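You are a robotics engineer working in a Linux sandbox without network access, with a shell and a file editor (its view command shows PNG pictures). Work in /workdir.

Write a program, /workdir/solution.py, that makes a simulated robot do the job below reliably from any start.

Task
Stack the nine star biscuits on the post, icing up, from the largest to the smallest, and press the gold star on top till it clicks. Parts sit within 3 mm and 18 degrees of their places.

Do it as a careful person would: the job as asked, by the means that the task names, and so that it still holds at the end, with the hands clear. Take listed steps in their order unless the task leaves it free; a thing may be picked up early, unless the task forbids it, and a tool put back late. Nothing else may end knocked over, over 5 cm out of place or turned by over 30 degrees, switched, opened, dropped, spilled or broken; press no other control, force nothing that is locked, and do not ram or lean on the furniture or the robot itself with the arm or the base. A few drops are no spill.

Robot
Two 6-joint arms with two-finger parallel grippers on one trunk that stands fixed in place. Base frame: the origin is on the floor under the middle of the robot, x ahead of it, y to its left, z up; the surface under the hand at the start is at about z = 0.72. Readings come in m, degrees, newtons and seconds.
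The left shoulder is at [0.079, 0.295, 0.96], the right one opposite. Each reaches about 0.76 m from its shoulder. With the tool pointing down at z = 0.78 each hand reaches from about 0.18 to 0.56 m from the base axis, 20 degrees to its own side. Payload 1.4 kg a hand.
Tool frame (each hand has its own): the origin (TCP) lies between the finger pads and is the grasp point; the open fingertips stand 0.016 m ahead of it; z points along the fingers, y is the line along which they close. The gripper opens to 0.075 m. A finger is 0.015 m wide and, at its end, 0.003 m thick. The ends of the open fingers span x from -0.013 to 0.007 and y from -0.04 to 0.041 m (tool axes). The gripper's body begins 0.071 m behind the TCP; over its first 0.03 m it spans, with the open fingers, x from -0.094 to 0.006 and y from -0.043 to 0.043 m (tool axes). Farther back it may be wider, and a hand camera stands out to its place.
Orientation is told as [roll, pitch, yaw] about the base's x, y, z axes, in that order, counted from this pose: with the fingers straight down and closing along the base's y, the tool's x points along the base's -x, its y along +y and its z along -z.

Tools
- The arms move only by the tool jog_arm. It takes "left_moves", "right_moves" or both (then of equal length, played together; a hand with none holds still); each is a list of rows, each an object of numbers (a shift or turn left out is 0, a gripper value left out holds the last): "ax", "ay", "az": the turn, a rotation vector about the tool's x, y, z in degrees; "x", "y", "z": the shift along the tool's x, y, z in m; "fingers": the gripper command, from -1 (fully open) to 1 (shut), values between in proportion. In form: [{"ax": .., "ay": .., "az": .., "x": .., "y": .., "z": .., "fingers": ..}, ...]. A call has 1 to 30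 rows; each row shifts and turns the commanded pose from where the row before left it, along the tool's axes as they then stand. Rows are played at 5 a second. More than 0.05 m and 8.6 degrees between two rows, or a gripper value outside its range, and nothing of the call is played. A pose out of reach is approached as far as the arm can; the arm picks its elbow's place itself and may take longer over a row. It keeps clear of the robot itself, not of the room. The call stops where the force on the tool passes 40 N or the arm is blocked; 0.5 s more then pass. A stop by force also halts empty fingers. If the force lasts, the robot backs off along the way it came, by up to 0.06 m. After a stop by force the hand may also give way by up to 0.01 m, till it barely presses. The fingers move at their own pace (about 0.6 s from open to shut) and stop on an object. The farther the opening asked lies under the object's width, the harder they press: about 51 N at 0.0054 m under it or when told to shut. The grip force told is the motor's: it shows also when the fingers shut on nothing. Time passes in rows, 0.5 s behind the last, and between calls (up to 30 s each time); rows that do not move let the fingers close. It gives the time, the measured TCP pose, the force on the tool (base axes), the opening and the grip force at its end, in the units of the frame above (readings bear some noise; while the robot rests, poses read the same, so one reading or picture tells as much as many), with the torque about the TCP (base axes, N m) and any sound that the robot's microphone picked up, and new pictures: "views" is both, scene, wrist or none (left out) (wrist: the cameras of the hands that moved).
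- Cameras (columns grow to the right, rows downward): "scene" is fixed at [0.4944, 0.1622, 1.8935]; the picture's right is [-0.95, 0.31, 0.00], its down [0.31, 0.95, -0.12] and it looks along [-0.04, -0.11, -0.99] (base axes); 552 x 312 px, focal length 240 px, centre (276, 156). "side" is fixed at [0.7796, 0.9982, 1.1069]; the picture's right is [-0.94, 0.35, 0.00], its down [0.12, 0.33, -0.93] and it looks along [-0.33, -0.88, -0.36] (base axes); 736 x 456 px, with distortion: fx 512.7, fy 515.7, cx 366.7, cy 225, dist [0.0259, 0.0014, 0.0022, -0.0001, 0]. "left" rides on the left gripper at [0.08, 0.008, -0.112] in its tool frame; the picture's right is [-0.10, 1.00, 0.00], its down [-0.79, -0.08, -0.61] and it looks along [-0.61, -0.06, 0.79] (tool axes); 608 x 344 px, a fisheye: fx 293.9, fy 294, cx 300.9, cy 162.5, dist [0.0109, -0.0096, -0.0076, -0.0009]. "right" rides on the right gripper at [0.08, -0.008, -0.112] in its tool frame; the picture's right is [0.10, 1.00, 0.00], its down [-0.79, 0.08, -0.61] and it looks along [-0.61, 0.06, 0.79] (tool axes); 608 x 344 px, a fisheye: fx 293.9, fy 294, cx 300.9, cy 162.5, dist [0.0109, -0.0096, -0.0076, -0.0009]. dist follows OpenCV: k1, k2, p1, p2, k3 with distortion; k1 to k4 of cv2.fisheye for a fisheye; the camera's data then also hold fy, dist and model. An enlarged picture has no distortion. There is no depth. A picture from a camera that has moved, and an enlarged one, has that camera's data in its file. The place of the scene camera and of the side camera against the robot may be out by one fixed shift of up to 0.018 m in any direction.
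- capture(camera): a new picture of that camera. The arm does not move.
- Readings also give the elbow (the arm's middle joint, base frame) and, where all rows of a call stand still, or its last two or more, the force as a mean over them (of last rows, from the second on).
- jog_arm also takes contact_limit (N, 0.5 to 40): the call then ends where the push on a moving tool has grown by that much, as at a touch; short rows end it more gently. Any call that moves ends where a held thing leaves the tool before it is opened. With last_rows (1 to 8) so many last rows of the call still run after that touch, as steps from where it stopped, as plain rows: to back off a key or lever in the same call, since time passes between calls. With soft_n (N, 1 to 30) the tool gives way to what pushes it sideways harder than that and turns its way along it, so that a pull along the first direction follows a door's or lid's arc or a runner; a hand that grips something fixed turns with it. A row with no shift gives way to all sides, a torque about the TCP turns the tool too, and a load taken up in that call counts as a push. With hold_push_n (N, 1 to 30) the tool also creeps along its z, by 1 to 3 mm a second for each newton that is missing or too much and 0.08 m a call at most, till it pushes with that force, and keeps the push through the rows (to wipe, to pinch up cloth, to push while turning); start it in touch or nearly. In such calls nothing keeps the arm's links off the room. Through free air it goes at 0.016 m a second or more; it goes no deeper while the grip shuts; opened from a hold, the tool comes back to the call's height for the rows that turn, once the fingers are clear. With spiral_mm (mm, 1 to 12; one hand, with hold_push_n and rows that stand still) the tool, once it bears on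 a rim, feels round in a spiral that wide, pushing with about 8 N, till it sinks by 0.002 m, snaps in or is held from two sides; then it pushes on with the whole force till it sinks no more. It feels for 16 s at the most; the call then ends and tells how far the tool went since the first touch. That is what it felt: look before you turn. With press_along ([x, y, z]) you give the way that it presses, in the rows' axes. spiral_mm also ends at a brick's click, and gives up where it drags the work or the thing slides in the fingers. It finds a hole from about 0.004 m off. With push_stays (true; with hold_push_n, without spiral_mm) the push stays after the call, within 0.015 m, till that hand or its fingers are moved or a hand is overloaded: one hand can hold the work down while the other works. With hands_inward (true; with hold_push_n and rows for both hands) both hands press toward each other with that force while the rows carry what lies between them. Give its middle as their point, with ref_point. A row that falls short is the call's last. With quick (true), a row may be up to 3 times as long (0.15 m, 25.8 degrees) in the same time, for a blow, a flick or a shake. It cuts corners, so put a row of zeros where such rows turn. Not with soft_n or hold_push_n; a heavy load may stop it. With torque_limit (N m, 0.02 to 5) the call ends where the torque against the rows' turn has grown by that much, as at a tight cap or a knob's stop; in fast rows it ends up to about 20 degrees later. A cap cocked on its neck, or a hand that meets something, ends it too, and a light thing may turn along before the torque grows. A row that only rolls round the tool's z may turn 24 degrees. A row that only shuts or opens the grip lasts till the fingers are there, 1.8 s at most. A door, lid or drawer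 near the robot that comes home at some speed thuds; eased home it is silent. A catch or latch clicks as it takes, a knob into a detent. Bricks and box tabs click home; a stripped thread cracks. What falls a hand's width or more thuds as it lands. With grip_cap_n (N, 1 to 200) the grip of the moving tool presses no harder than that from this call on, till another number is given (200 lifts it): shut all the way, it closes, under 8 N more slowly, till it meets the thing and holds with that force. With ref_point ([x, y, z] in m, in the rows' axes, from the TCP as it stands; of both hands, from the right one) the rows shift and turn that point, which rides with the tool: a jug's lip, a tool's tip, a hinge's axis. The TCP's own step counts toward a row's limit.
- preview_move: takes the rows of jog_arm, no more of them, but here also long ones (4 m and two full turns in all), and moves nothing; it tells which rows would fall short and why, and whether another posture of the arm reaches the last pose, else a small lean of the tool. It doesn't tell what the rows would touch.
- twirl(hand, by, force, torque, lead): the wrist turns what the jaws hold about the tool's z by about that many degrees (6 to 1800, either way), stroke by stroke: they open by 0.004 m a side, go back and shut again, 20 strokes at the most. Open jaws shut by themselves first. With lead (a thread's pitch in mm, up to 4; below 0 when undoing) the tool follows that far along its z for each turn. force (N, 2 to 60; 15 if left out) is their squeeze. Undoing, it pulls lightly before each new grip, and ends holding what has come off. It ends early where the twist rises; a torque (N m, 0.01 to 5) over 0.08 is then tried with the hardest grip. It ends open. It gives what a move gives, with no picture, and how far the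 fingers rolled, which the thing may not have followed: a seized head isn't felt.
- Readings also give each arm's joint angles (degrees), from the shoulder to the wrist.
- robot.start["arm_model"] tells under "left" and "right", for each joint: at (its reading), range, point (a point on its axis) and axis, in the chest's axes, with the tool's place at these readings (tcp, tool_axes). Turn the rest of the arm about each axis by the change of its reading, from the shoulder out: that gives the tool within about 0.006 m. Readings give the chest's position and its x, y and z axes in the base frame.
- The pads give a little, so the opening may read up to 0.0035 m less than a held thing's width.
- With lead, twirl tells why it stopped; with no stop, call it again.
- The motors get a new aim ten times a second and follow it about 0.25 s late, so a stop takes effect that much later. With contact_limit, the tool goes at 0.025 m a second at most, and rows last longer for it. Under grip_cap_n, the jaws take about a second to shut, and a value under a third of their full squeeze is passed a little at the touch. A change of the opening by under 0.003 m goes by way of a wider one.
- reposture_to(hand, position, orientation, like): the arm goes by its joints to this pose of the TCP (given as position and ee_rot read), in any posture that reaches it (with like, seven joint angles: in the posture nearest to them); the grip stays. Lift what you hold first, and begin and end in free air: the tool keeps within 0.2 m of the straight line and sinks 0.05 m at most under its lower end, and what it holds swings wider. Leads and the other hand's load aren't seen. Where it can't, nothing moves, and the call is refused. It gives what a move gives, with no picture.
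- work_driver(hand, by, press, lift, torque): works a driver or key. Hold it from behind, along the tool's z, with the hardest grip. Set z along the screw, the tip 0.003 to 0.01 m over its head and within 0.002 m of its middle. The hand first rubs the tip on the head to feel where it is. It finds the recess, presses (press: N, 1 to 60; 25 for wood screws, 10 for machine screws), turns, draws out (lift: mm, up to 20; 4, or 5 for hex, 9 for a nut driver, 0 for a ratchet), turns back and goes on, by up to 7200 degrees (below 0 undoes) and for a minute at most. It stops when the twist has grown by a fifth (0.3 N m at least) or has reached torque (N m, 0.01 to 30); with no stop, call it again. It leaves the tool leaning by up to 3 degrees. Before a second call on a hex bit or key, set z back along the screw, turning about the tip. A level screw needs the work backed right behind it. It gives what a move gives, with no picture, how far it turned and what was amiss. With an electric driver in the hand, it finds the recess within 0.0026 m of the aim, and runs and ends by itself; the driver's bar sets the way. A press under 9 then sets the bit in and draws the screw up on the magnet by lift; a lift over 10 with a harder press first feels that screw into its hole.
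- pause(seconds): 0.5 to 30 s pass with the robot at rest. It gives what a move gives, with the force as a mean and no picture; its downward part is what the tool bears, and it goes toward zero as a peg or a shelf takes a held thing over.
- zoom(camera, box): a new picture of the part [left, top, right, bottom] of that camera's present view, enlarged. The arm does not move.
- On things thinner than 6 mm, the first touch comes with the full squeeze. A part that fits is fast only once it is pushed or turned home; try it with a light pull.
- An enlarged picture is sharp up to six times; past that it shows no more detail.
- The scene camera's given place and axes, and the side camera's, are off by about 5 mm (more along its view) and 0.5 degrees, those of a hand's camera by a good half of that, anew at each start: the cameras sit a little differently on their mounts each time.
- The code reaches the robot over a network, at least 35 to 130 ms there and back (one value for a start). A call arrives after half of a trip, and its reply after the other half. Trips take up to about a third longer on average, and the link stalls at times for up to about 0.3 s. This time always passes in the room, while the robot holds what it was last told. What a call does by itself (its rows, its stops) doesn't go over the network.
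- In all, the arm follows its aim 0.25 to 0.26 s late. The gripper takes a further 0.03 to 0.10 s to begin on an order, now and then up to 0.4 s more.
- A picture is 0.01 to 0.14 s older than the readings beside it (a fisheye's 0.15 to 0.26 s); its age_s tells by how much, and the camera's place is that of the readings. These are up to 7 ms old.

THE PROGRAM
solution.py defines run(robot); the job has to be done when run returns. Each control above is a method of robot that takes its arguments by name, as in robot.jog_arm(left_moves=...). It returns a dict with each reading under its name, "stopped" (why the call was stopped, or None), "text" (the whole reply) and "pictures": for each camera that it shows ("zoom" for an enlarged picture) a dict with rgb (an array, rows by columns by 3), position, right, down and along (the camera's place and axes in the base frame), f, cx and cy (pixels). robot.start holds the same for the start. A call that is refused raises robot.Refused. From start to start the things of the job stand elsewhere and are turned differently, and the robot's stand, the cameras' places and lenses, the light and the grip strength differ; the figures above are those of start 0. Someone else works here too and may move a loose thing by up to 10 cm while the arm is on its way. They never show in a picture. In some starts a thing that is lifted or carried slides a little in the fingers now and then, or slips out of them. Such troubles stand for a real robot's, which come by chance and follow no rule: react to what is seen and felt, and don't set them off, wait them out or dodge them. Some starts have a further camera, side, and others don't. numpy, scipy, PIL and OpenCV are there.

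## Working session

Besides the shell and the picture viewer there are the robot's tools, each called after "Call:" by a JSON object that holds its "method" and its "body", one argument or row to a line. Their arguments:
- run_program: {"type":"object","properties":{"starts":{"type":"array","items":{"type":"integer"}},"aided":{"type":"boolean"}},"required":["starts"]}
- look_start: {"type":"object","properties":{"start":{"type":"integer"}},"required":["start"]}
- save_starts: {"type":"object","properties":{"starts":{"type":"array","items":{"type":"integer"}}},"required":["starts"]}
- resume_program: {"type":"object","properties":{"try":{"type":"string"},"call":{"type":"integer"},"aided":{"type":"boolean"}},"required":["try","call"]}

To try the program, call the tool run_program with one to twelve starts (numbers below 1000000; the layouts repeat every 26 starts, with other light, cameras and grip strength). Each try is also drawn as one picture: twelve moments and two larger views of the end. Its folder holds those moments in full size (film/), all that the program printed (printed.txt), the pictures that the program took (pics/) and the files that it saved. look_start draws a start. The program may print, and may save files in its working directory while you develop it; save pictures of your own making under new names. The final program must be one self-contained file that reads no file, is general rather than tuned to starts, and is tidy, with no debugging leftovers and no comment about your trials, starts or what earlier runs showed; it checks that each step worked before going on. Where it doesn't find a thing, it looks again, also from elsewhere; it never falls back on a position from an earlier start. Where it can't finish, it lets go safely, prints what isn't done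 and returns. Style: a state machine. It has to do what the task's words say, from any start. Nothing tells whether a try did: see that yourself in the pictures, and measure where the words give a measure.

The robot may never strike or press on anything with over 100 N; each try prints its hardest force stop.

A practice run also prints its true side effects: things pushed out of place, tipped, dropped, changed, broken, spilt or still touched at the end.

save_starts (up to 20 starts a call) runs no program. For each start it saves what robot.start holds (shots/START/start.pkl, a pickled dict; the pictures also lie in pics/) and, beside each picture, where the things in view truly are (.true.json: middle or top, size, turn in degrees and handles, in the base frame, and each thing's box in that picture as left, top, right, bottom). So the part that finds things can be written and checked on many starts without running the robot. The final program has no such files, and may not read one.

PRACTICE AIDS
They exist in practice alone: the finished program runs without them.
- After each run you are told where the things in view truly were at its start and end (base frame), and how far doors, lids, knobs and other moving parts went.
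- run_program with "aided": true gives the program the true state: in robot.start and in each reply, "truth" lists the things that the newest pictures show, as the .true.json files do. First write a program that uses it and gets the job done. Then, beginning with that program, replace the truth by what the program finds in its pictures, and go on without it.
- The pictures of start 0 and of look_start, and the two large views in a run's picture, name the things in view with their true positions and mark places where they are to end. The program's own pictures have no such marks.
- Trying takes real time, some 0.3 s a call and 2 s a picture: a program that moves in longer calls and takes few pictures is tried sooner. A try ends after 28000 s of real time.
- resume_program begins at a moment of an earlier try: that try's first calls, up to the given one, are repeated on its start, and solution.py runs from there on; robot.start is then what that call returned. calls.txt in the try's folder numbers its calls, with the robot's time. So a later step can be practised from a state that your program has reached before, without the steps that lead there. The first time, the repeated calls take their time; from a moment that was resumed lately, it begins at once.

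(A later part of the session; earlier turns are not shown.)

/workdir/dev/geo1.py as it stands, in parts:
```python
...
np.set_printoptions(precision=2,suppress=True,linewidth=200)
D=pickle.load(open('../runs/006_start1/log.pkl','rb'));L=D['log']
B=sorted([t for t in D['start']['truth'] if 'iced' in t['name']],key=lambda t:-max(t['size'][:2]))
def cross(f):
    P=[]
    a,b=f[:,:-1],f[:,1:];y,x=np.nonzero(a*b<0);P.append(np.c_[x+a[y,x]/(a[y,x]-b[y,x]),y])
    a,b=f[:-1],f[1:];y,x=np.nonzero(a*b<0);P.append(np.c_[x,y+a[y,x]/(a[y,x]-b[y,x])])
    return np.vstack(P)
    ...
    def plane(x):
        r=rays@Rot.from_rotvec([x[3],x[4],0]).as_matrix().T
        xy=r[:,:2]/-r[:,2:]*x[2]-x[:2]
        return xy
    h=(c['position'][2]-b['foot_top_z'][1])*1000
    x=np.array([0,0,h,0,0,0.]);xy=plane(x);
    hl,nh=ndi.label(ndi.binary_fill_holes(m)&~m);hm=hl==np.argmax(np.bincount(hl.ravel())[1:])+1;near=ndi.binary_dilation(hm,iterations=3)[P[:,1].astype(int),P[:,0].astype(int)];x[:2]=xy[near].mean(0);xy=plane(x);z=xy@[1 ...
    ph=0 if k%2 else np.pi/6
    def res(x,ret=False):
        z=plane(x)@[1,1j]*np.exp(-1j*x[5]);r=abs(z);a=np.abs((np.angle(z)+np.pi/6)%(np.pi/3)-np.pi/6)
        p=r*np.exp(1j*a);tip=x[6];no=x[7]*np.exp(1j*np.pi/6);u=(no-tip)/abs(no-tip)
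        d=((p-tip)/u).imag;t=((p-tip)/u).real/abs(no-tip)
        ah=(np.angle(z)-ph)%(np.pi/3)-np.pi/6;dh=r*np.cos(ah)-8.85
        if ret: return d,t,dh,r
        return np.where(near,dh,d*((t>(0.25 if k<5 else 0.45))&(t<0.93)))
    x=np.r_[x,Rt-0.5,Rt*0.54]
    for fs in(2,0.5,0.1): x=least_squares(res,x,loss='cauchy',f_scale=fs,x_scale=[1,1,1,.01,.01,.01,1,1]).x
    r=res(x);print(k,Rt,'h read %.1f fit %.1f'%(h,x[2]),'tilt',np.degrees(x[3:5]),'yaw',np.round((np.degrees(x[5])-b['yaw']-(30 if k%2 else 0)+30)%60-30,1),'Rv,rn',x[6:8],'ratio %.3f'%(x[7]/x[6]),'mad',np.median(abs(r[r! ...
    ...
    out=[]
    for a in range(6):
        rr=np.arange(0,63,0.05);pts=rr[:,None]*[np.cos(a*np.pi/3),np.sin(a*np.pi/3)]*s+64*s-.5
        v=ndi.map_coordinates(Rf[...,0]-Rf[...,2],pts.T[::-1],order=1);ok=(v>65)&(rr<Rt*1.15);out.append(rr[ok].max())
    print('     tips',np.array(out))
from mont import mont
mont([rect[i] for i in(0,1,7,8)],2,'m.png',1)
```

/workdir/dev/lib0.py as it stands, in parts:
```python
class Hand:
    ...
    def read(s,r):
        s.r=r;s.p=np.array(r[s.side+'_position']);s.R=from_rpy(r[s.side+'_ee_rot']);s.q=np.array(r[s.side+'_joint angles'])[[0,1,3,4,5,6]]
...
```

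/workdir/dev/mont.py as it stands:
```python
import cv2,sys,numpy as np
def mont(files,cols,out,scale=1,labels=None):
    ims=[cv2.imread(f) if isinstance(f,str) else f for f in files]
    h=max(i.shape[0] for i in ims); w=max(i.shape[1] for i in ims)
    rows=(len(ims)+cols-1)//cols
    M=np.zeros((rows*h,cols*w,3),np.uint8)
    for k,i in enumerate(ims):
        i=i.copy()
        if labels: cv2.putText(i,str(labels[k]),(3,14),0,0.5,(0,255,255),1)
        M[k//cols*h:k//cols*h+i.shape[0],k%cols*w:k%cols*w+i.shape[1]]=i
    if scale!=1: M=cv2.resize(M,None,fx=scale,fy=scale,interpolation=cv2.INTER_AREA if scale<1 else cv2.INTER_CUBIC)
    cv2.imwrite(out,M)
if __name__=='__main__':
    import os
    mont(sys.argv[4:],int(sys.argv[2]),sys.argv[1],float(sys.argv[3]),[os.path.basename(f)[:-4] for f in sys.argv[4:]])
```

View /workdir/dev/m.png

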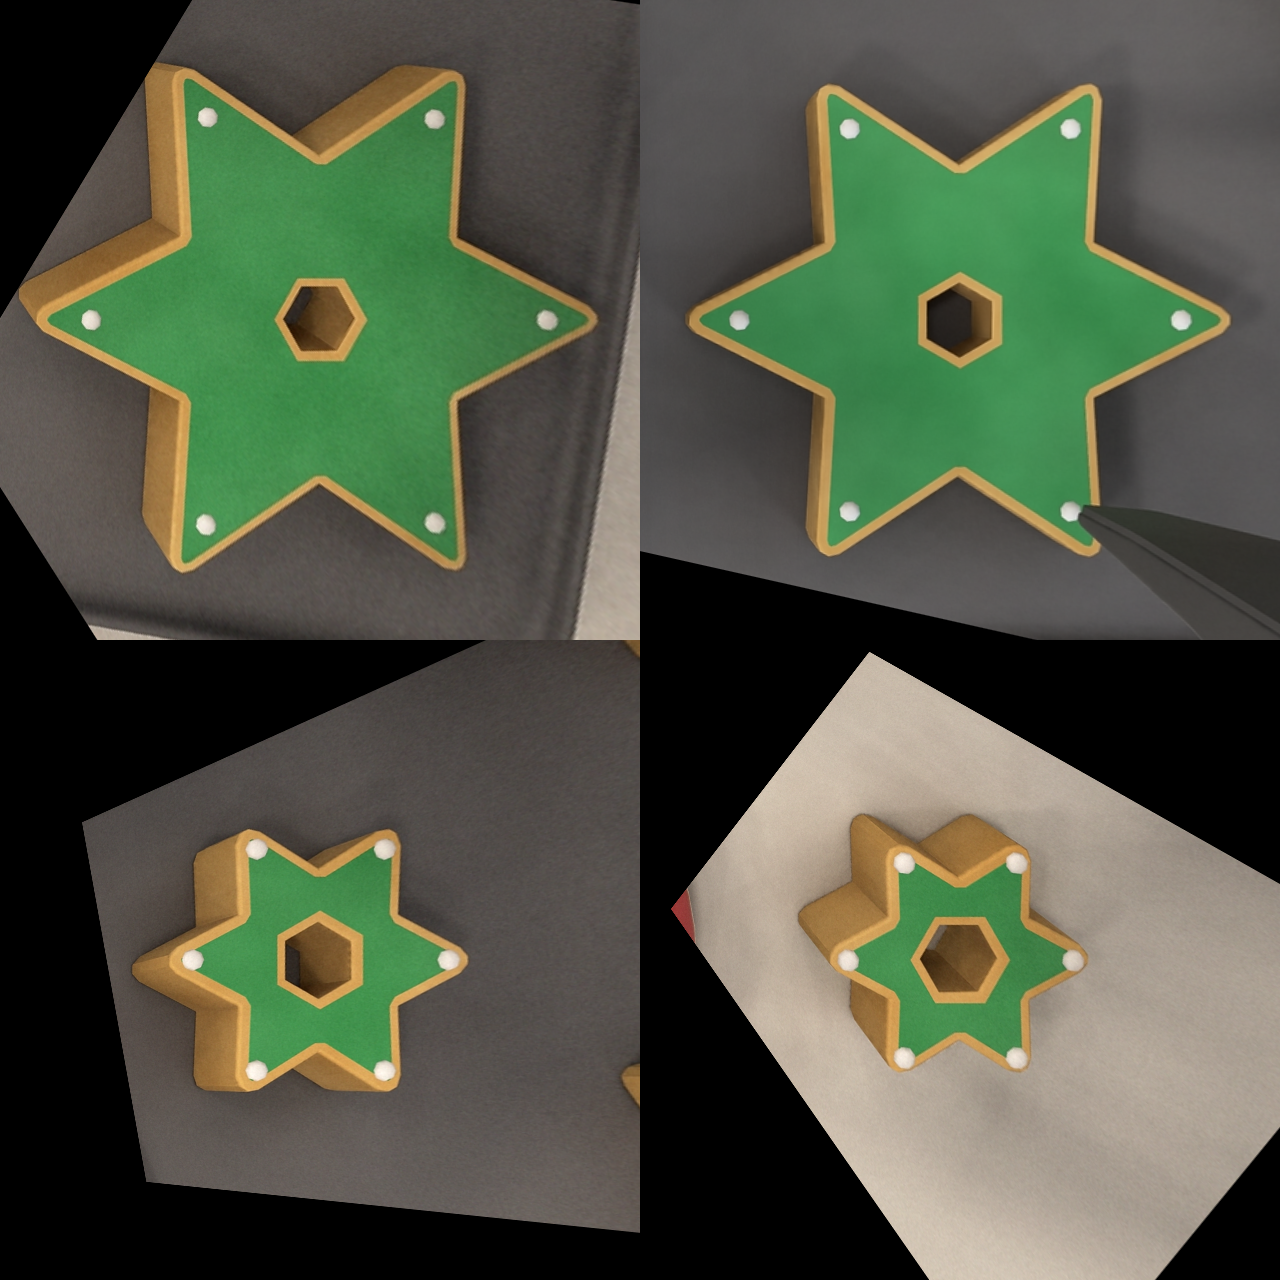

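```bash
cd /workdir/dev; python3 - <<'E'
s=open('/workdir/dev/geo1.py').read()
s=s.replace("ph=0 if k%2 else np.pi/6","ph=np.pi/6 if k%2 else 0").replace("-8.85","-8.3")
s=s.replace("    for fs in(2,0.5,0.1)","    x[3:5]=np.radians([[1,1],[-4,1.5],[-1,3.5],[1.5,.5],[0,0],[-2,3],[-2,3],[1,1],[1,1]][k]);x[2]*=1.05;x[:2]=0;x[:2]=plane(x)[near].mean(0)\n    for fs in(2,0.5,0.1)")
s=s.replace("(t>(0.25 if k<5 else 0.45))&(t<0.93)","(r<0.72*Rt)&(r>0.58*Rt)|(d*0>0)").replace("d*(","d*(")
s=s.replace("(r<0.72*Rt)&(r>0.58*Rt)|(d*0>0)","np.where(near,0,1)*((t>(0.3 if k<5 else 0.45))&(t<0.93))")
s=s.replace("print('     tips',np.array(out))","""ed=[]
    for a in range(6):
        rr=np.arange(5,0.7*Rt,0.02);an=a*np.pi/3+np.pi/6;pts=rr[:,None]*[np.cos(an),np.sin(an)]*s+64*s-.5
        v=ndi.map_coordinates(Rf[...,0]-Rf[...,2],pts.T[::-1],order=1);ok=(v>70);ed.append(rr[ok].max() if ok.any() else 0)
    print('     tip',np.sort(out)[:3].mean().round(2),'notch',np.sort(ed)[:2])""")
open('/workdir/dev/geo1.py','w').write(s)
E
python3 geo1.py; python3 - <<'E'
import cv2
im=cv2.imread('/workdir/dev/m.png');cv2.imwrite('/workdir/dev/m2.png',cv2.resize(im[240:400,880:1260],None,fx=3,fy=3,interpolation=cv2.INTER_CUBIC))
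import numpy as np
print(im[320,912:1008:2,2])
E
```

```text
0 58.0 h read 125.7 fit 127.4 tilt [1.05 0.93] yaw 3.1 Rv,rn [56.64 30.37] ratio 0.536 mad 0.02 cam shift [-3.64 -4.37]
     tip 57.15 notch [32.54 32.76]
1 54.0 h read 178.5 fit 182.4 tilt [-4.04  1.44] yaw 0.9 Rv,rn [50.75 27.75] ratio 0.547 mad 0.075 cam shift [ 5.88 -3.78]
     tip 51.92 notch [29.82 29.86]
2 49.5 h read 122.2 fit 124.8 tilt [-0.65  3.58] yaw 1.5 Rv,rn [47.73 26.05] ratio 0.546 mad 0.047 cam shift [-0.29  1.87]
     tip 48.65 notch [28.12 28.24]
3 45.5 h read 124.3 fit 125.7 tilt [1.44 0.54] yaw 2.5 Rv,rn [43.61 23.88] ratio 0.547 mad 0.047 cam shift [-3.95  0.3 ]
     tip 44.53 notch [25.96 26.06]
4 41.5 h read 176.8 fit 180.9 tilt [0.07 0.14] yaw 3.3 Rv,rn [39.88 21.83] ratio 0.547 mad 0.028 cam shift [-1.77  2.06]
     tip 40.72 notch [23.94 24.12]
5 37.0 h read 178.0 fit 187.1 tilt [-2.36  2.9 ] yaw 1.2 Rv,rn [36.22 19.71] ratio 0.544 mad 0.008 cam shift [4.2  0.64]
     tip 36.8 notch [21.88 22.  ]
6 33.0 h read 124.5 fit 128.1 tilt [-2.09  3.08] yaw 1.8 Rv,rn [32.09 17.56] ratio 0.547 mad 0.006 cam shift [-1.33 -4.11]
     tip 32.6 notch [19.6  19.64]
7 29.0 h read 123.3 fit 126.3 tilt [1.32 0.64] yaw 2.8 Rv,rn [27.98 15.42] ratio 0.551 mad 0.008 cam shift [-5.4  -2.58]
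     tip 28.6 notch [17.52 17.62]
8 25.0 h read 123.0 fit 124.4 tilt [0.8  0.66] yaw 2.6 Rv,rn [23.82 13.28] ratio 0.557 mad 0.009 cam shift [-2.94 -5.02]
     tip 24.5 notch [15.32 15.46]
[ 60  62  62  74 168 194 196 196  70  31  31  34  37  37  37  39  39  39
  41  39  41  40  41  41  40  40  41  42  43  51  73  77  86  95 102 109
 114 118 119 154 218 203 200 195 134  74  67  66]
```

```bash
mkdir -p /workdir/src; cd /workdir/src; cat > a_head.py <<'E'
"""Stacks nine star biscuits on the hexagonal post and presses the gold star on top.

The overhead camera finds the parts. Every grasp and every fit is then guided by the hand's own
camera, which fits models of the parts to enlarged pictures, so that the errors of the arm's
readings drop out. `Job` is the state machine. Lengths are in metres, angles in degrees.
"""
import itertools

import cv2
import numpy as np
from scipy import ndimage
from scipy.spatial.transform import Rotation

UP = np.array([0.0, 0.0, 1.0])
TOOL_DOWN = np.diag([-1.0, 1.0, -1.0])


# ---------------------------------------------------------------- geometry

def spin(vector):
    """The rotation matrix of a rotation vector given in degrees."""
    return cv2.Rodrigues(np.radians(np.asarray(vector, float)))[0]


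def turn_of(matrix):
    """The rotation vector of a matrix, in degrees."""
    return np.degrees(Rotation.from_matrix(matrix).as_rotvec())


def heading(azimuth):
    return np.array([np.cos(np.radians(azimuth)), np.sin(np.radians(azimuth)), 0.0])


def azimuth_of(vector):
    return float(np.degrees(np.arctan2(vector[1], vector[0])))


def wrap(angle, period=360.0):
    return (angle + period / 2) % period - period / 2


def length(vector):
    return float(np.linalg.norm(vector))


def levelling(axis):
    """The least rotation that brings an axis upright."""
    normal = np.cross(axis, UP)
    return spin(normal / max(length(normal), 1e-12) * np.degrees(np.arctan2(length(normal), axis[2])))


class Pose:
    """A rigid placement; `a @ b` chains two of them."""

    def __init__(self, p=(0, 0, 0), rot=np.eye(3)):
        self.p, self.rot = np.array(p, float), np.array(rot, float)

    @staticmethod
    def flat(p, yaw=0.0):
        return Pose(p, spin(UP * yaw))

    def __matmul__(self, other):
        return Pose(self.rot @ other.p + self.p, self.rot @ other.rot)

    def __call__(self, points):
        return np.asarray(points) @ self.rot.T + self.p

    def inverse(self):
        return Pose(-self.rot.T @ self.p, self.rot.T)

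    def shifted(self, shift):
        return Pose(self.p + shift, self.rot)

    def toward(self, other, part):
        return Pose(self.p + part * (other.p - self.p), spin(part * turn_of(other.rot @ self.rot.T)) @ self.rot)

    def angle_to(self, other):
        return length(turn_of(other.rot @ self.rot.T))

    @property
    def yaw(self):
        return azimuth_of((levelling(self.rot[:, 2]) @ self.rot)[:, 0])

    @property
    def tilt(self):
        return float(np.degrees(np.arccos(np.clip(self.rot[2, 2], -1, 1))))


def ring(radius, z, count=24, start=0.0):
    angles = np.radians(start) + np.arange(count) * 2 * np.pi / count
    return np.c_[radius * np.cos(angles), radius * np.sin(angles), np.full(count, z)]


def lathe(profile, count=24):
    """The corners of a convex body of revolution from (radius, height) pairs."""
    return np.vstack([ring(radius, z, count) for radius, z in profile])

E
cat > c_vision.py <<'E'

# ---------------------------------------------------------------- pictures

class View:
    """A picture with its camera; `pose` has the axes right, down and along."""

    def __init__(self, picture, pose=None):
        self.rgb = picture["rgb"]
        self.pose = pose or Pose(picture["position"], Rotation.from_matrix(
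            np.column_stack([picture[axis] for axis in ("right", "down", "along")])).as_matrix())
        self.f, self.centre = picture["f"], np.array([picture["cx"], picture["cy"]])
        self.fisheye = picture["dist"] if picture.get("model") == "fisheye" else None
        self.size = np.array(self.rgb.shape[1::-1])
        self._colours = None

    def project(self, points):
        local = (np.atleast_2d(points) - self.pose.p) @ self.pose.rot
        if self.fisheye is None:
            return local[:, :2] / np.maximum(local[:, 2:], 1e-3) * self.f + self.centre
        off = np.maximum(np.hypot(local[:, 0], local[:, 1]), 1e-9)
        angle = np.arctan2(off, local[:, 2])
        bent = angle * np.polyval([*self.fisheye[::-1], 1.0], np.minimum(angle, 1.2) ** 2)
        return local[:, :2] * (bent / off)[:, None] * self.f + self.centre

    def rays(self, pixels):
        """Directions through pixels of a picture without distortion."""
        pixels = np.atleast_2d(pixels)
        return np.c_[(pixels - self.centre) / self.f, np.ones(len(pixels))] @ self.pose.rot.T

    def on_level(self, pixels, z):
        rays = self.rays(pixels)
        return self.pose.p + rays * ((z - self.pose.p[2]) / np.minimum(rays[:, 2:], -1e-3))

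    def scale_at(self, point):
        """Pixels to the metre at a point."""
        return self.f / max((point - self.pose.p) @ self.pose.rot[:, 2], 1e-3)

    def contains(self, pixels, margin=0):
        return np.all((pixels >= margin) & (pixels <= self.size - margin), axis=-1)

    @property
    def colours(self):
        if self._colours is None:
            self._colours = Colours(self.rgb)
        return self._colours


class Colours:
    """Maps of a picture that are above zero where a material shows, whatever the light's tint."""

    def __init__(self, rgb):
        self.smooth = cv2.GaussianBlur(rgb.astype(np.float32), (0, 0), 0.8)
        logs = np.log(self.smooth + 8)
        red, blue = logs[..., 0] - logs[..., 1], logs[..., 2] - logs[..., 1]
        self.light = self.smooth.mean(axis=2)
        grey = (np.abs(red - 0.05) < 0.2) & (np.abs(blue + 0.05) < 0.22) & (self.light > 50)
        if grey.mean() > 0.03:
            red, blue = red - np.median(red[grey]), blue - np.median(blue[grey])
        self.red_ratio, self.blue_ratio = red, blue
        self.green = -0.22 - red
        self.red = np.minimum(red - 0.55, blue + 0.3)
        self.baked = np.minimum(np.minimum(red - blue - 0.3, 0.25 * red - blue - 0.2), np.minimum(2 * red, -2 * blue - 0.2))
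        self.gold = np.minimum(red - blue - 0.35, 3 * red)


def sample(image, pixels):
    """Bilinear values of an image at an array (rows, columns, 2) of pixel places."""
    pixels = (pixels - 0.5).astype(np.float32)
    return cv2.remap(image, pixels[..., 0], pixels[..., 1], cv2.INTER_LINEAR, borderMode=cv2.BORDER_REPLICATE)


def blobs(mask, least):
    """The pixel places of each connected patch of at least so many pixels."""
    labels, _ = ndimage.label(mask)
    for number, box in enumerate(ndimage.find_objects(labels), 1):
        rows, columns = np.nonzero(labels[box] == number)
        if len(rows) >= least:
            yield np.c_[columns + box[1].start, rows + box[0].start] + 0.5


# ---------------------------------------------------------------- fitting models to pictures

def hulls_of(view, pose, pieces):
    """Each convex piece's outline in the picture: its corners and their pixels."""
    outlines = []
    for corners in pieces:
        pixels = view.project(pose(corners))
        order = cv2.convexHull(pixels.astype(np.float32), returnPoints=False)[:, 0]
        outlines.append((corners[order], pixels[order]))
    return outlines


def normals_of(steps):
    return np.c_[steps[:, 1], -steps[:, 0]] / np.maximum(np.hypot(steps[:, 0], steps[:, 1]), 1e-9)[:, None]


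def covered(pixels, hulls, margin):
    """Which pixels lie in one of the convex outlines, each grown by a margin."""
    inside = np.zeros(len(pixels), bool)
    for _, corners in hulls:
        normals = normals_of(np.roll(corners, -1, axis=0) - corners)
        inside |= (pixels @ normals.T - (corners * normals).sum(axis=1)).max(axis=1) < margin
    return inside


def silhouette(pieces, count=400):
    """The outline of a body made of convex pieces, as `fit` takes it."""
    def outline(view, pose):
        hulls = hulls_of(view, pose, pieces)
        steps = [np.roll(pixels, -1, axis=0) - pixels for _, pixels in hulls]
        pitch = max(2.0, sum(np.hypot(*step.T).sum() for step in steps) / count / 1.5)
        points, normals = [], []
        for index, ((corners, _), step) in enumerate(zip(hulls, steps)):
            run = np.r_[0, np.cumsum(np.hypot(*step.T))]
            places = np.arange(pitch / 2, run[-1], pitch)
            edge = np.searchsorted(run, places) - 1
            part = ((places - run[edge]) / (run[edge + 1] - run[edge]))[:, None]
            on_edge = corners[edge] * (1 - part) + np.roll(corners, -1, axis=0)[edge] * part
            normal = normals_of(step[edge])
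            free = ~covered(view.project(pose(on_edge)) + 2 * normal, hulls[:index] + hulls[index + 1:], 0.5)
            points.append(on_edge[free])
            normals.append(normal[free])
        return np.vstack(points), np.vstack(normals)
    return outline


def flat_outline(edges, per_edge=20):
    """The outline of straight edges (start, end) of a face that lies to their left, seen from above."""
    part = np.linspace(0, 1, per_edge)[None, :, None]
    starts, ends = np.array(edges)[:, :1], np.array(edges)[:, 1:]
    points = (starts * (1 - part) + ends * part).reshape(-1, 3)
    ahead = points + np.repeat(ends[:, 0] - starts[:, 0], per_edge, axis=0) * 0.01

    def outline(view, pose):
        return points, normals_of(view.project(pose(points)) - view.project(pose(ahead)))
    return outline


def edge_offsets(field, pixels, normals, reach):
    """How far out along each normal the nearest fall of the field through zero lies (nan: none)."""
    places = np.arange(-reach - 4, reach + 4.1, 0.5)
    values = sample(field, pixels[:, None] + places[None, :, None] * normals[:, None])
    falls = (values[:, :-1] > 0) & (values[:, 1:] <= 0) & (np.abs(places[:-1]) <= reach)
    nearest = np.where(falls, np.abs(places[:-1] + 0.25), np.inf).argmin(axis=1)
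    rows = np.arange(len(pixels))
    high, low = values[rows, nearest], values[rows, nearest + 1]
    offsets = places[nearest] + 0.5 * high / np.maximum(high - low, 1e-6)
    return np.where(falls[rows, nearest], offsets, np.nan)


def sharpened(view, pixels, normals, offsets):
    """Moves the offsets to where the colour is half way between the two sides."""
    places = np.arange(-2.5, 2.6, 0.5)
    known = np.nan_to_num(offsets)
    colours = sample(view.colours.smooth, pixels[:, None] + (known[:, None] + places)[..., None] * normals[:, None])
    change = colours[:, -1] - colours[:, 0]
    slope = np.maximum((np.diff(colours, axis=1) * change[:, None]).sum(axis=2), 0) ** 2
    return offsets + slope @ (places[:-1] + 0.25) / np.maximum(slope.sum(axis=1), 1e-9)


class Fit:
    """A fitted pose, the share of the outline in view that met an edge, and the count of such points."""

    def __init__(self, pose, share=0.0, points=0, scatter=np.inf):
        self.pose, self.share, self.points, self.scatter = pose, share, points, scatter


def fit(view, parts, guess, sway, reaches, hidden=(), prior=None):
    """Fits a model's outlines to the edges in a picture.

    parts: (outline, field) pairs. sway: how far the pose may lie from the prior (the guess if
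    none is given): three lengths, then three angles. reaches: how many pixels to search in each
    round. hidden: convex outlines of what stands in front.
    """
    pose, prior, bias = guess, prior or guess, 0.0
    stiffness = 1 / np.r_[sway[:3], np.radians(sway[3:]), 0.3] ** 2
    result = Fit(guess)
    for reach in reaches:
        points, normals, targets, in_view = [], [], [], 0
        for outline, field in parts:
            corners, normal = outline(view, pose)
            pixels = view.project(pose(corners))
            seen = view.contains(pixels, 4) & ~covered(pixels, hidden, 4)
            if not seen.any():
                continue
            corners, normal, pixels = corners[seen], normal[seen], pixels[seen]
            offsets = sharpened(view, pixels, normal, edge_offsets(field, pixels, normal, reach))
            found = np.isfinite(offsets)
            in_view += len(found)
            points.append(corners[found])
            normals.append(normal[found])
            targets.append(((pixels * normal).sum(axis=1) + offsets)[found])
        if sum(map(len, points)) < 12:
            return Fit(pose)
        points, normals, targets = np.vstack(points), np.vstack(normals), np.concatenate(targets)
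        for width in np.maximum(0.5, reach * np.array([0.6, 0.35, 0.2, 0.12])):
            placed = pose(points)
            pixels = view.project(placed)
            errors = targets - bias - (pixels * normals).sum(axis=1)
            slopes = np.column_stack([((view.project(placed + 1e-5 * axis) - pixels) * normals).sum(axis=1) / 1e-5
                                      for axis in np.eye(3)])
            slopes = np.c_[slopes, np.cross(placed - pose.p, slopes), np.ones(len(errors))]
            weights = 1 / (1 + (errors / width) ** 2) ** 2 / max(width, 1.0) ** 2
            strayed = np.r_[pose.p - prior.p, np.radians(turn_of(pose.rot @ prior.rot.T)), bias]
            step = np.linalg.solve(slopes.T @ (slopes * weights[:, None]) + np.diag(stiffness),
                                   slopes.T @ (errors * weights) - stiffness * strayed)
            pose, bias = Pose(pose.p + step[:3], spin(np.degrees(step[3:6])) @ pose.rot), bias + step[6]
        close = np.abs(errors) < 1.2
        result = Fit(pose, close.sum() / in_view, int(close.sum()), float(np.median(np.abs(errors))))
    return result

E
cat > b_parts.py <<'E'

# ---------------------------------------------------------------- the parts

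TABLE = 0.72
COUNT = 9
THICK = 0.012
ICING_HOLE = 0.0084


def tip_radius(rank):
    """From a biscuit's middle to its tips; rank 0 is the largest."""
    return 0.0579 - 0.00414 * rank


def icing_edges(rank):
    """The straight edges of the icing, clear of the pearls. A biscuit's frame lies in the middle of
    the icing with x toward a tip; the hole's corners point at tips and notches by turns."""
    tips = ring(0.05735 - 0.004155 * rank, 0.0, 6)
    notches = ring(0.03075 - 0.002164 * rank, 0.0, 6, 30)
    hole = ring(ICING_HOLE / np.cos(np.pi / 6), 0.0, 6, hole_turn(rank))
    clear = 0.15 + 0.035 * rank
    edges = []
    for i in range(6):
        for start, end, low, high in ((tips[i], notches[i], clear, 0.92), (notches[i - 1], tips[i], 0.08, 1 - clear),
                                      (hole[i], hole[i - 1], 0.12, 0.88)):
            edges.append((start + low * (end - start), start + high * (end - start)))
    return edges


def hole_turn(rank):
    return 30.0 * (rank % 2)

E
cd ../dev; cat > cal.py <<'E'
import pickle,sys
exec(''.join(open(f'/workdir/src/{n}.py').read() for n in('a_head','b_parts','c_vision')))
from mont import mont
np.set_printoptions(precision=2,suppress=True,linewidth=200)
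def draw(view,items,s=1):
    im=cv2.resize(view.rgb[...,::-1],None,fx=s,fy=s,interpolation=cv2.INTER_CUBIC)
    for o,pose,col in items:
        P,N=o(view,pose);u=view.project(pose(P))*s
        for a in u: cv2.circle(im,(int(a[0]),int(a[1])),0 if s==1 else 1,col,-1)
    return im
E
cat > cal1.py <<'E'
from cal import *
from scipy.optimize import least_squares
D=pickle.load(open('../runs/006_start1/log.pkl','rb'));L=D['log']
B=sorted([t for t in D['start']['truth'] if 'iced' in t['name']],key=lambda t:-max(t['size'][:2]))
import time
for k in range(9):
    e=[e for e in L if e['tag']==f'b{k}'][0];v=View(e['pic']);b=B[k]
    px=max(blobs(v.colours.green>0,100),key=len);P=v.on_level(px,b['foot_top_z'][1]);w=np.linalg.norm(P-v.pose.p,axis=1)**3
    c=np.average(P,axis=0,weights=w);z=(P-c)[:,:2]@[1,1j];yaw=np.degrees(np.angle(np.sum(w*z**6/abs(z)**3)))/6
    o=flat_outline(icing_edges(k));t=time.time()
    f=fit(v,[(o,v.colours.green)],Pose.flat(c,yaw),[.02]*3+[6]*3,(24,16,8,4,3))
    print(k,round(time.time()-t,3),(f.pose.p-c)*1000,turn_of(levelling(f.pose.rot[:,2])),round(f.share,2),f.points,round(f.scatter,2),end=' ')
    P,N=o(v,f.pose);u=v.project(f.pose(P));off=sharpened(v,u,N,edge_offsets(v.colours.green,u,N,3)).reshape(6,3,-1)/v.scale_at(f.pose.p)*1000
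    print('tip end',np.nanmedian(np.r_[off[:,0,:5],off[:,1,-5:]]).round(3),'notch end',np.nanmedian(np.r_[off[:,1,:5],off[:,0,-5:]]).round(3),'hole',np.nanmedian(off[:,2]).round(3))
E
python3 cal1.py
```

```text
0 0.019 [ 4.68  1.95 -2.2 ] [1.05 0.93 0.  ] 1.0 360 0.04 tip end 0.032 notch end 0.028 hole 0.036
1 0.021 [ 3.84  1.2  -6.36] [-3.89  1.54  0.  ] 0.99 357 0.03 tip end 0.032 notch end 0.035 hole 0.036
2 0.022 [-1.06  0.03  2.51] [-0.74  3.53  0.  ] 1.0 360 0.04 tip end 0.026 notch end 0.017 hole 0.027
3 0.016 [ 4.43  0.32 -2.72] [1.56 0.47 0.  ] 1.0 360 0.04 tip end 0.03 notch end 0.024 hole 0.031
4 0.016 [ 3.66 -0.41 -6.53] [ 0.05 -0.01  0.  ] 1.0 360 0.04 tip end 0.035 notch end 0.027 hole 0.037
5 0.018 [ 3.91 -0.34 -7.68] [-2.35  2.93  0.  ] 1.0 360 0.03 tip end 0.029 notch end 0.019 hole 0.026
6 0.017 [-1.56 -0.59  2.2 ] [-2.07  3.06  0.  ] 1.0 360 0.04 tip end 0.022 notch end 0.014 hole 0.021
7 0.02 [ 4.12  0.94 -3.67] [1.35 0.6  0.  ] 1.0 360 0.04 tip end 0.023 notch end 0.012 hole 0.02
8 0.021 [ 2.55  0.76 -2.07] [0.8  0.62 0.  ] 1.0 360 0.05 tip end 0.021 notch end 0.01 hole 0.017
```

```bash
cd /workdir/dev; cat > cal2.py <<'E'
from cal import *
from scipy.optimize import least_squares
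D=pickle.load(open('../runs/006_start1/log.pkl','rb'));L=D['log']
def pieces(s):
    bh,fil,rc,zs,zt,rp,zc,re=s/1000
    base=[lathe([(0.056,0.002),(0.056,bh-fil),(0.056-0.3*fil,bh-0.3*fil),(0.056-fil,bh)],64)]
    post=[np.vstack([ring(rc,bh,6),ring(rc,zs,6),ring(rp,zt,6)]),lathe([(rp,zt),(rp,zc),(re,0.14)],16)]
    return base,post
s=np.array([16,3,6.6,124,130,3.3,138,2.])
sets=[]
for i in range(21,35,2):
    v=View(L[i]['pic']);v2=View(L[i+1]['pic']);base,post=pieces(s)
    px=max(blobs(v.colours.red>0,100),key=len);c=v.on_level(px,0.734).mean(0);c[2]=0.72
    f=fit(v,[(silhouette(base),v.colours.red)],Pose.flat(c,0),[.02]*3+[4,4,.01],(40,24,16,8,4,3),hidden=hulls_of(v,Pose.flat(c),post))
    best=None
    for yaw in(0,30):
        g=fit(v,[(silhouette(base),v.colours.red),(silhouette(post),v.colours.baked)],f.pose@Pose.flat([0,0,0],yaw),[.02]*3+[4,4,.01],(24,16,8,4,3))
        print(i,yaw,(g.pose.p-[0.47,0.03,0.72])*1000,turn_of(levelling(g.pose.rot[:,2])),round(g.share,2),round(g.scatter,2))
        if best is None or g.share>best.share: best=g
    sets.append([v,v2,best.pose])
def collect(s,reach):
    base,post=pieces(s);out=[]
    for v,v2,pose in sets:
        for vv,grp,fld in((v,0,v.colours.red),(v,1,v.colours.baked),(v2,1,v2.colours.baked)):
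            P,N=silhouette([base,post][grp],500)(vv,pose);u=vv.project(pose(P));ok=vv.contains(u,5);u,N=u[ok],N[ok]
            off=sharpened(vv,u,N,edge_offsets(fld,u,N,reach));ok=np.isfinite(off);out.append(u[ok]+off[ok,None]*N[ok])
    return out
def sdf(u,hulls):
    d=[]
    for _,c in hulls:
        n=normals_of(np.roll(c,-1,0)-c);d.append((u@n.T-(c*n).sum(1)).max(1))
    return np.min(d,0)
for reach in(14,8,4,3):
    pts=collect(s,reach)
    def res(x):
        base,post=pieces(x[:8]);r=[]
        for j,(v,v2,pose) in enumerate(sets):
            d=x[8+6*j:14+6*j];p=Pose(pose.p+d[:3]/1000,spin(d[3:])@pose.rot)
            for m,(vv,g) in enumerate(((v,base),(v,post),(v2,post))): r.append(sdf(pts[3*j+m],hulls_of(vv,p,g)))
        return np.concatenate(r)
    o=least_squares(res,np.r_[s,np.zeros(6*len(sets))],loss='cauchy',f_scale=reach/8,diff_step=None,max_nfev=25,jac='2-point',x_scale=1.0)
    s=o.x[:8]
    for j,t in enumerate(sets): d=o.x[8+6*j:14+6*j];t[2]=Pose(t[2].p+d[:3]/1000,spin(d[3:])@t[2].rot)
    print(s,np.median(abs(o.fun)),[round(t[2].yaw,1) for t in sets])
base,post=pieces(s)
for t in sets: print((t[2].p-[0.47,0.03,0.72])*1000,turn_of(levelling(t[2].rot[:,2])))
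mont([draw(vv,[(silhouette(base),t[2],(0,255,0)),(silhouette(post),t[2],(255,0,0))]) for t in (sets[0],sets[2],sets[5]) for vv in t[:2]],3,'m.png')
E
time python3 cal2.py
```

```text
21 0 [ 14.45 -18.73   2.68] [-1.46  0.09  0.  ] 0.74 0.35
21 30 [ 14.85 -18.99   1.88] [-1.51  0.22  0.  ] 0.7 0.31
23 0 [ 13.62 -21.12  11.14] [-0.91 -0.79  0.  ] 0.6 0.4
23 30 [ 14.17 -21.33  10.62] [-1.17 -0.82  0.  ] 0.57 0.41
25 0 [ 11.09 -15.78  16.11] [2.58 3.62 0.  ] 0.59 0.16
25 30 [ 12.17 -16.39  14.94] [2.15 3.   0.  ] 0.59 0.21
27 0 [ 13.46 -19.62  11.21] [ 2.81 -3.42  0.  ] 0.48 0.59
27 30 [ 14.54 -19.71   9.98] [ 2.29 -3.25  0.  ] 0.59 0.34
29 0 [ 12.08 -18.56   7.23] [-3.14  0.91  0.  ] 0.36 1.33
29 30 [ 13.21 -20.38   4.86] [-3.03  0.95  0.  ] 0.67 0.54
31 0 [-20.55 -16.61  -1.92] [5.71 2.18 0.  ] 0.07 0.53
31 30 [-21.06 -16.06  -1.28] [5.25 1.99 0.  ] 0.07 0.44
33 0 [ 13.61 -21.84  10.18] [-3.02 -0.39  0.  ] 0.48 0.52
33 30 [ 13.48 -21.56  10.36] [-2.68 -0.22  0.  ] 0.53 0.47
[  6.34  -2.27   7.2  122.45 129.24   3.33 138.     2.03] 0.2867814998693916 [12.2, 15.1, 27.4, 30.3, 28.8, 1.3, 38.8]
[  6.39  -2.3    7.2  122.33 129.17   3.33 137.91   2.04] 0.26739361058388056 [11.7, 15.0, 27.5, 30.3, 28.9, 1.2, 38.6]
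[  6.44  -2.31   7.19 122.26 129.11   3.33 137.83   2.05] 0.22048137329974793 [11.5, 14.9, 27.4, 30.3, 28.9, 1.2, 38.6]
[  6.45  -2.31   7.2  122.17 129.08   3.33 137.74   2.03] 0.20218285072648 [11.4, 14.8, 27.4, 30.3, 28.9, 1.2, 38.5]
[ 17.27 -21.2    0.35] [1.83 3.98 0.  ]
[ 15.53 -22.84  12.05] [2.28 3.41 0.  ]
[  9.87 -14.71  16.98] [1.91 2.8  0.  ]
[ 17.72 -19.98  11.32] [2.94 4.44 0.  ]
[ 13.48 -21.3    7.4 ] [1.84 3.32 0.  ]
[-15.77 -23.07   2.87] [3.54 0.91 0.  ]
[ 14.38 -23.06  11.82] [2.   3.39 0.  ]
real	0m22.304s
user	0m27.954s
sys	0m0.515s
```

View /workdir/dev/m.png

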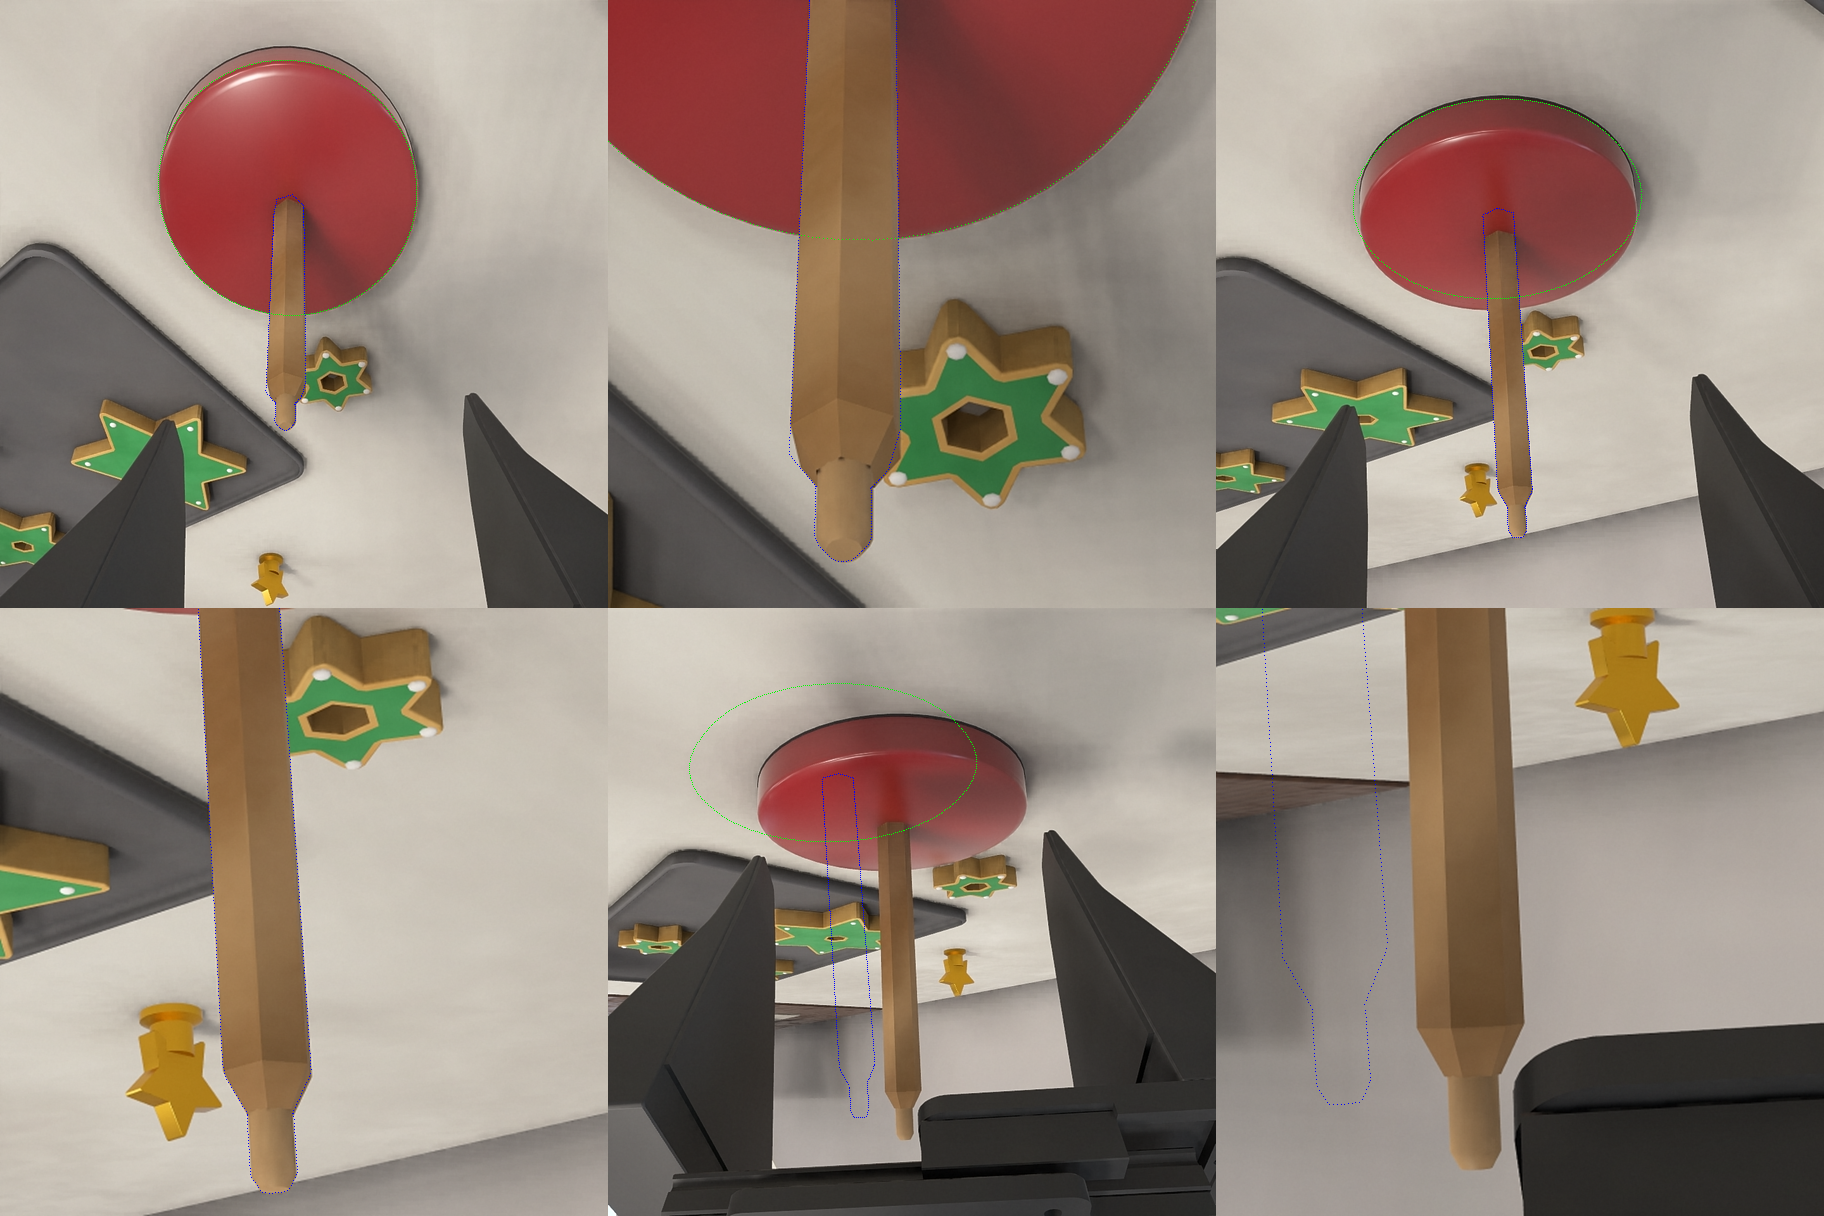

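```bash
cd /workdir/dev; sed -i 's/self.red = np.minimum(red - 0.55, blue + 0.3)/self.red = np.minimum(red + blue - 0.1, red - 0.12)/' ../src/c_vision.py
python3 - <<'E'
s=open('/workdir/dev/cal2.py').read()
s=s.replace("px=max(blobs(v.colours.red>0,100),key=len);c=v.on_level(px,0.734).mean(0);c[2]=0.72","px=max(blobs(ndimage.binary_closing(v.colours.red>0,np.ones((1,45))),100),key=len);c=np.array([0.47,0.03,0.728]);r=v.rays(px.mean(0))[0];c=v.pose.p+r/length(r)*length(c-v.pose.p)-[0,0,0.008]")
s=s.replace("for yaw in(0,30)","for yaw in(30,)").replace("s=np.array([16,3,6.6,124,130,3.3,138,2.])","s=np.array([16,2,6.8,122,129,3.2,138,2.])")
s=s.replace("return np.concatenate(r)","return np.concatenate(r+[(x[1:2]-2)*3])")
open('/workdir/dev/cal2.py','w').write(s)
E
time python3 cal2.py
```

```text
21 30 [ 11.52 -16.5    4.38] [1.32 3.36 0.  ] 0.77 0.26
23 30 [  9.86 -18.45  10.68] [2.63 3.81 0.  ] 0.79 0.18
25 30 [ 10.83 -15.41  15.44] [2.46 3.53 0.  ] 0.86 0.12
27 30 [ 11.03 -19.06  10.99] [2.75 2.5  0.  ] 0.82 0.19
29 30 [ 10.23 -14.61   6.93] [1.24 3.01 0.  ] 0.79 0.11
31 30 [  6.19 -13.78  10.97] [2.04 3.51 0.  ] 0.86 0.15
33 30 [  8.31 -15.66  10.39] [2.08 3.45 0.  ] 0.87 0.14
[ 16.79   4.05   6.91 123.65 130.25   3.2  138.37   2.46] 0.15605680692632973 [30.7, 31.1, 30.8, 30.9, 31.1, 29.9, 30.8]
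[ 16.94   4.31   6.9  123.48 130.11   3.19 138.25   2.27] 0.14474621135276777 [30.7, 31.1, 30.8, 30.9, 31.1, 30.1, 30.8]
[ 16.98   4.6    6.88 123.22 129.88   3.19 138.03   2.07] 0.13096324728988407 [31.1, 31.4, 31.1, 30.8, 30.6, 30.8, 31.4]
[ 17.02   4.63   6.88 123.2  129.86   3.19 138.     2.05] 0.12162223579842646 [31.2, 31.5, 31.1, 30.9, 30.6, 30.9, 31.5]
[ 11.18 -16.23   5.74] [1.56 3.7  0.  ]
[  8.43 -17.37  12.93] [2.21 3.3  0.  ]
[  8.7  -13.96  17.47] [2.27 3.3  0.  ]
[  8.67 -18.74  12.86] [2.85 3.68 0.  ]
[  9.11 -12.55   9.25] [1.21 3.03 0.  ]
[  4.75 -12.15  12.05] [1.86 3.36 0.  ]
[  6.93 -14.06  12.18] [1.73 3.21 0.  ]
real	0m21.752s
user	0m27.808s
sys	0m0.566s
```

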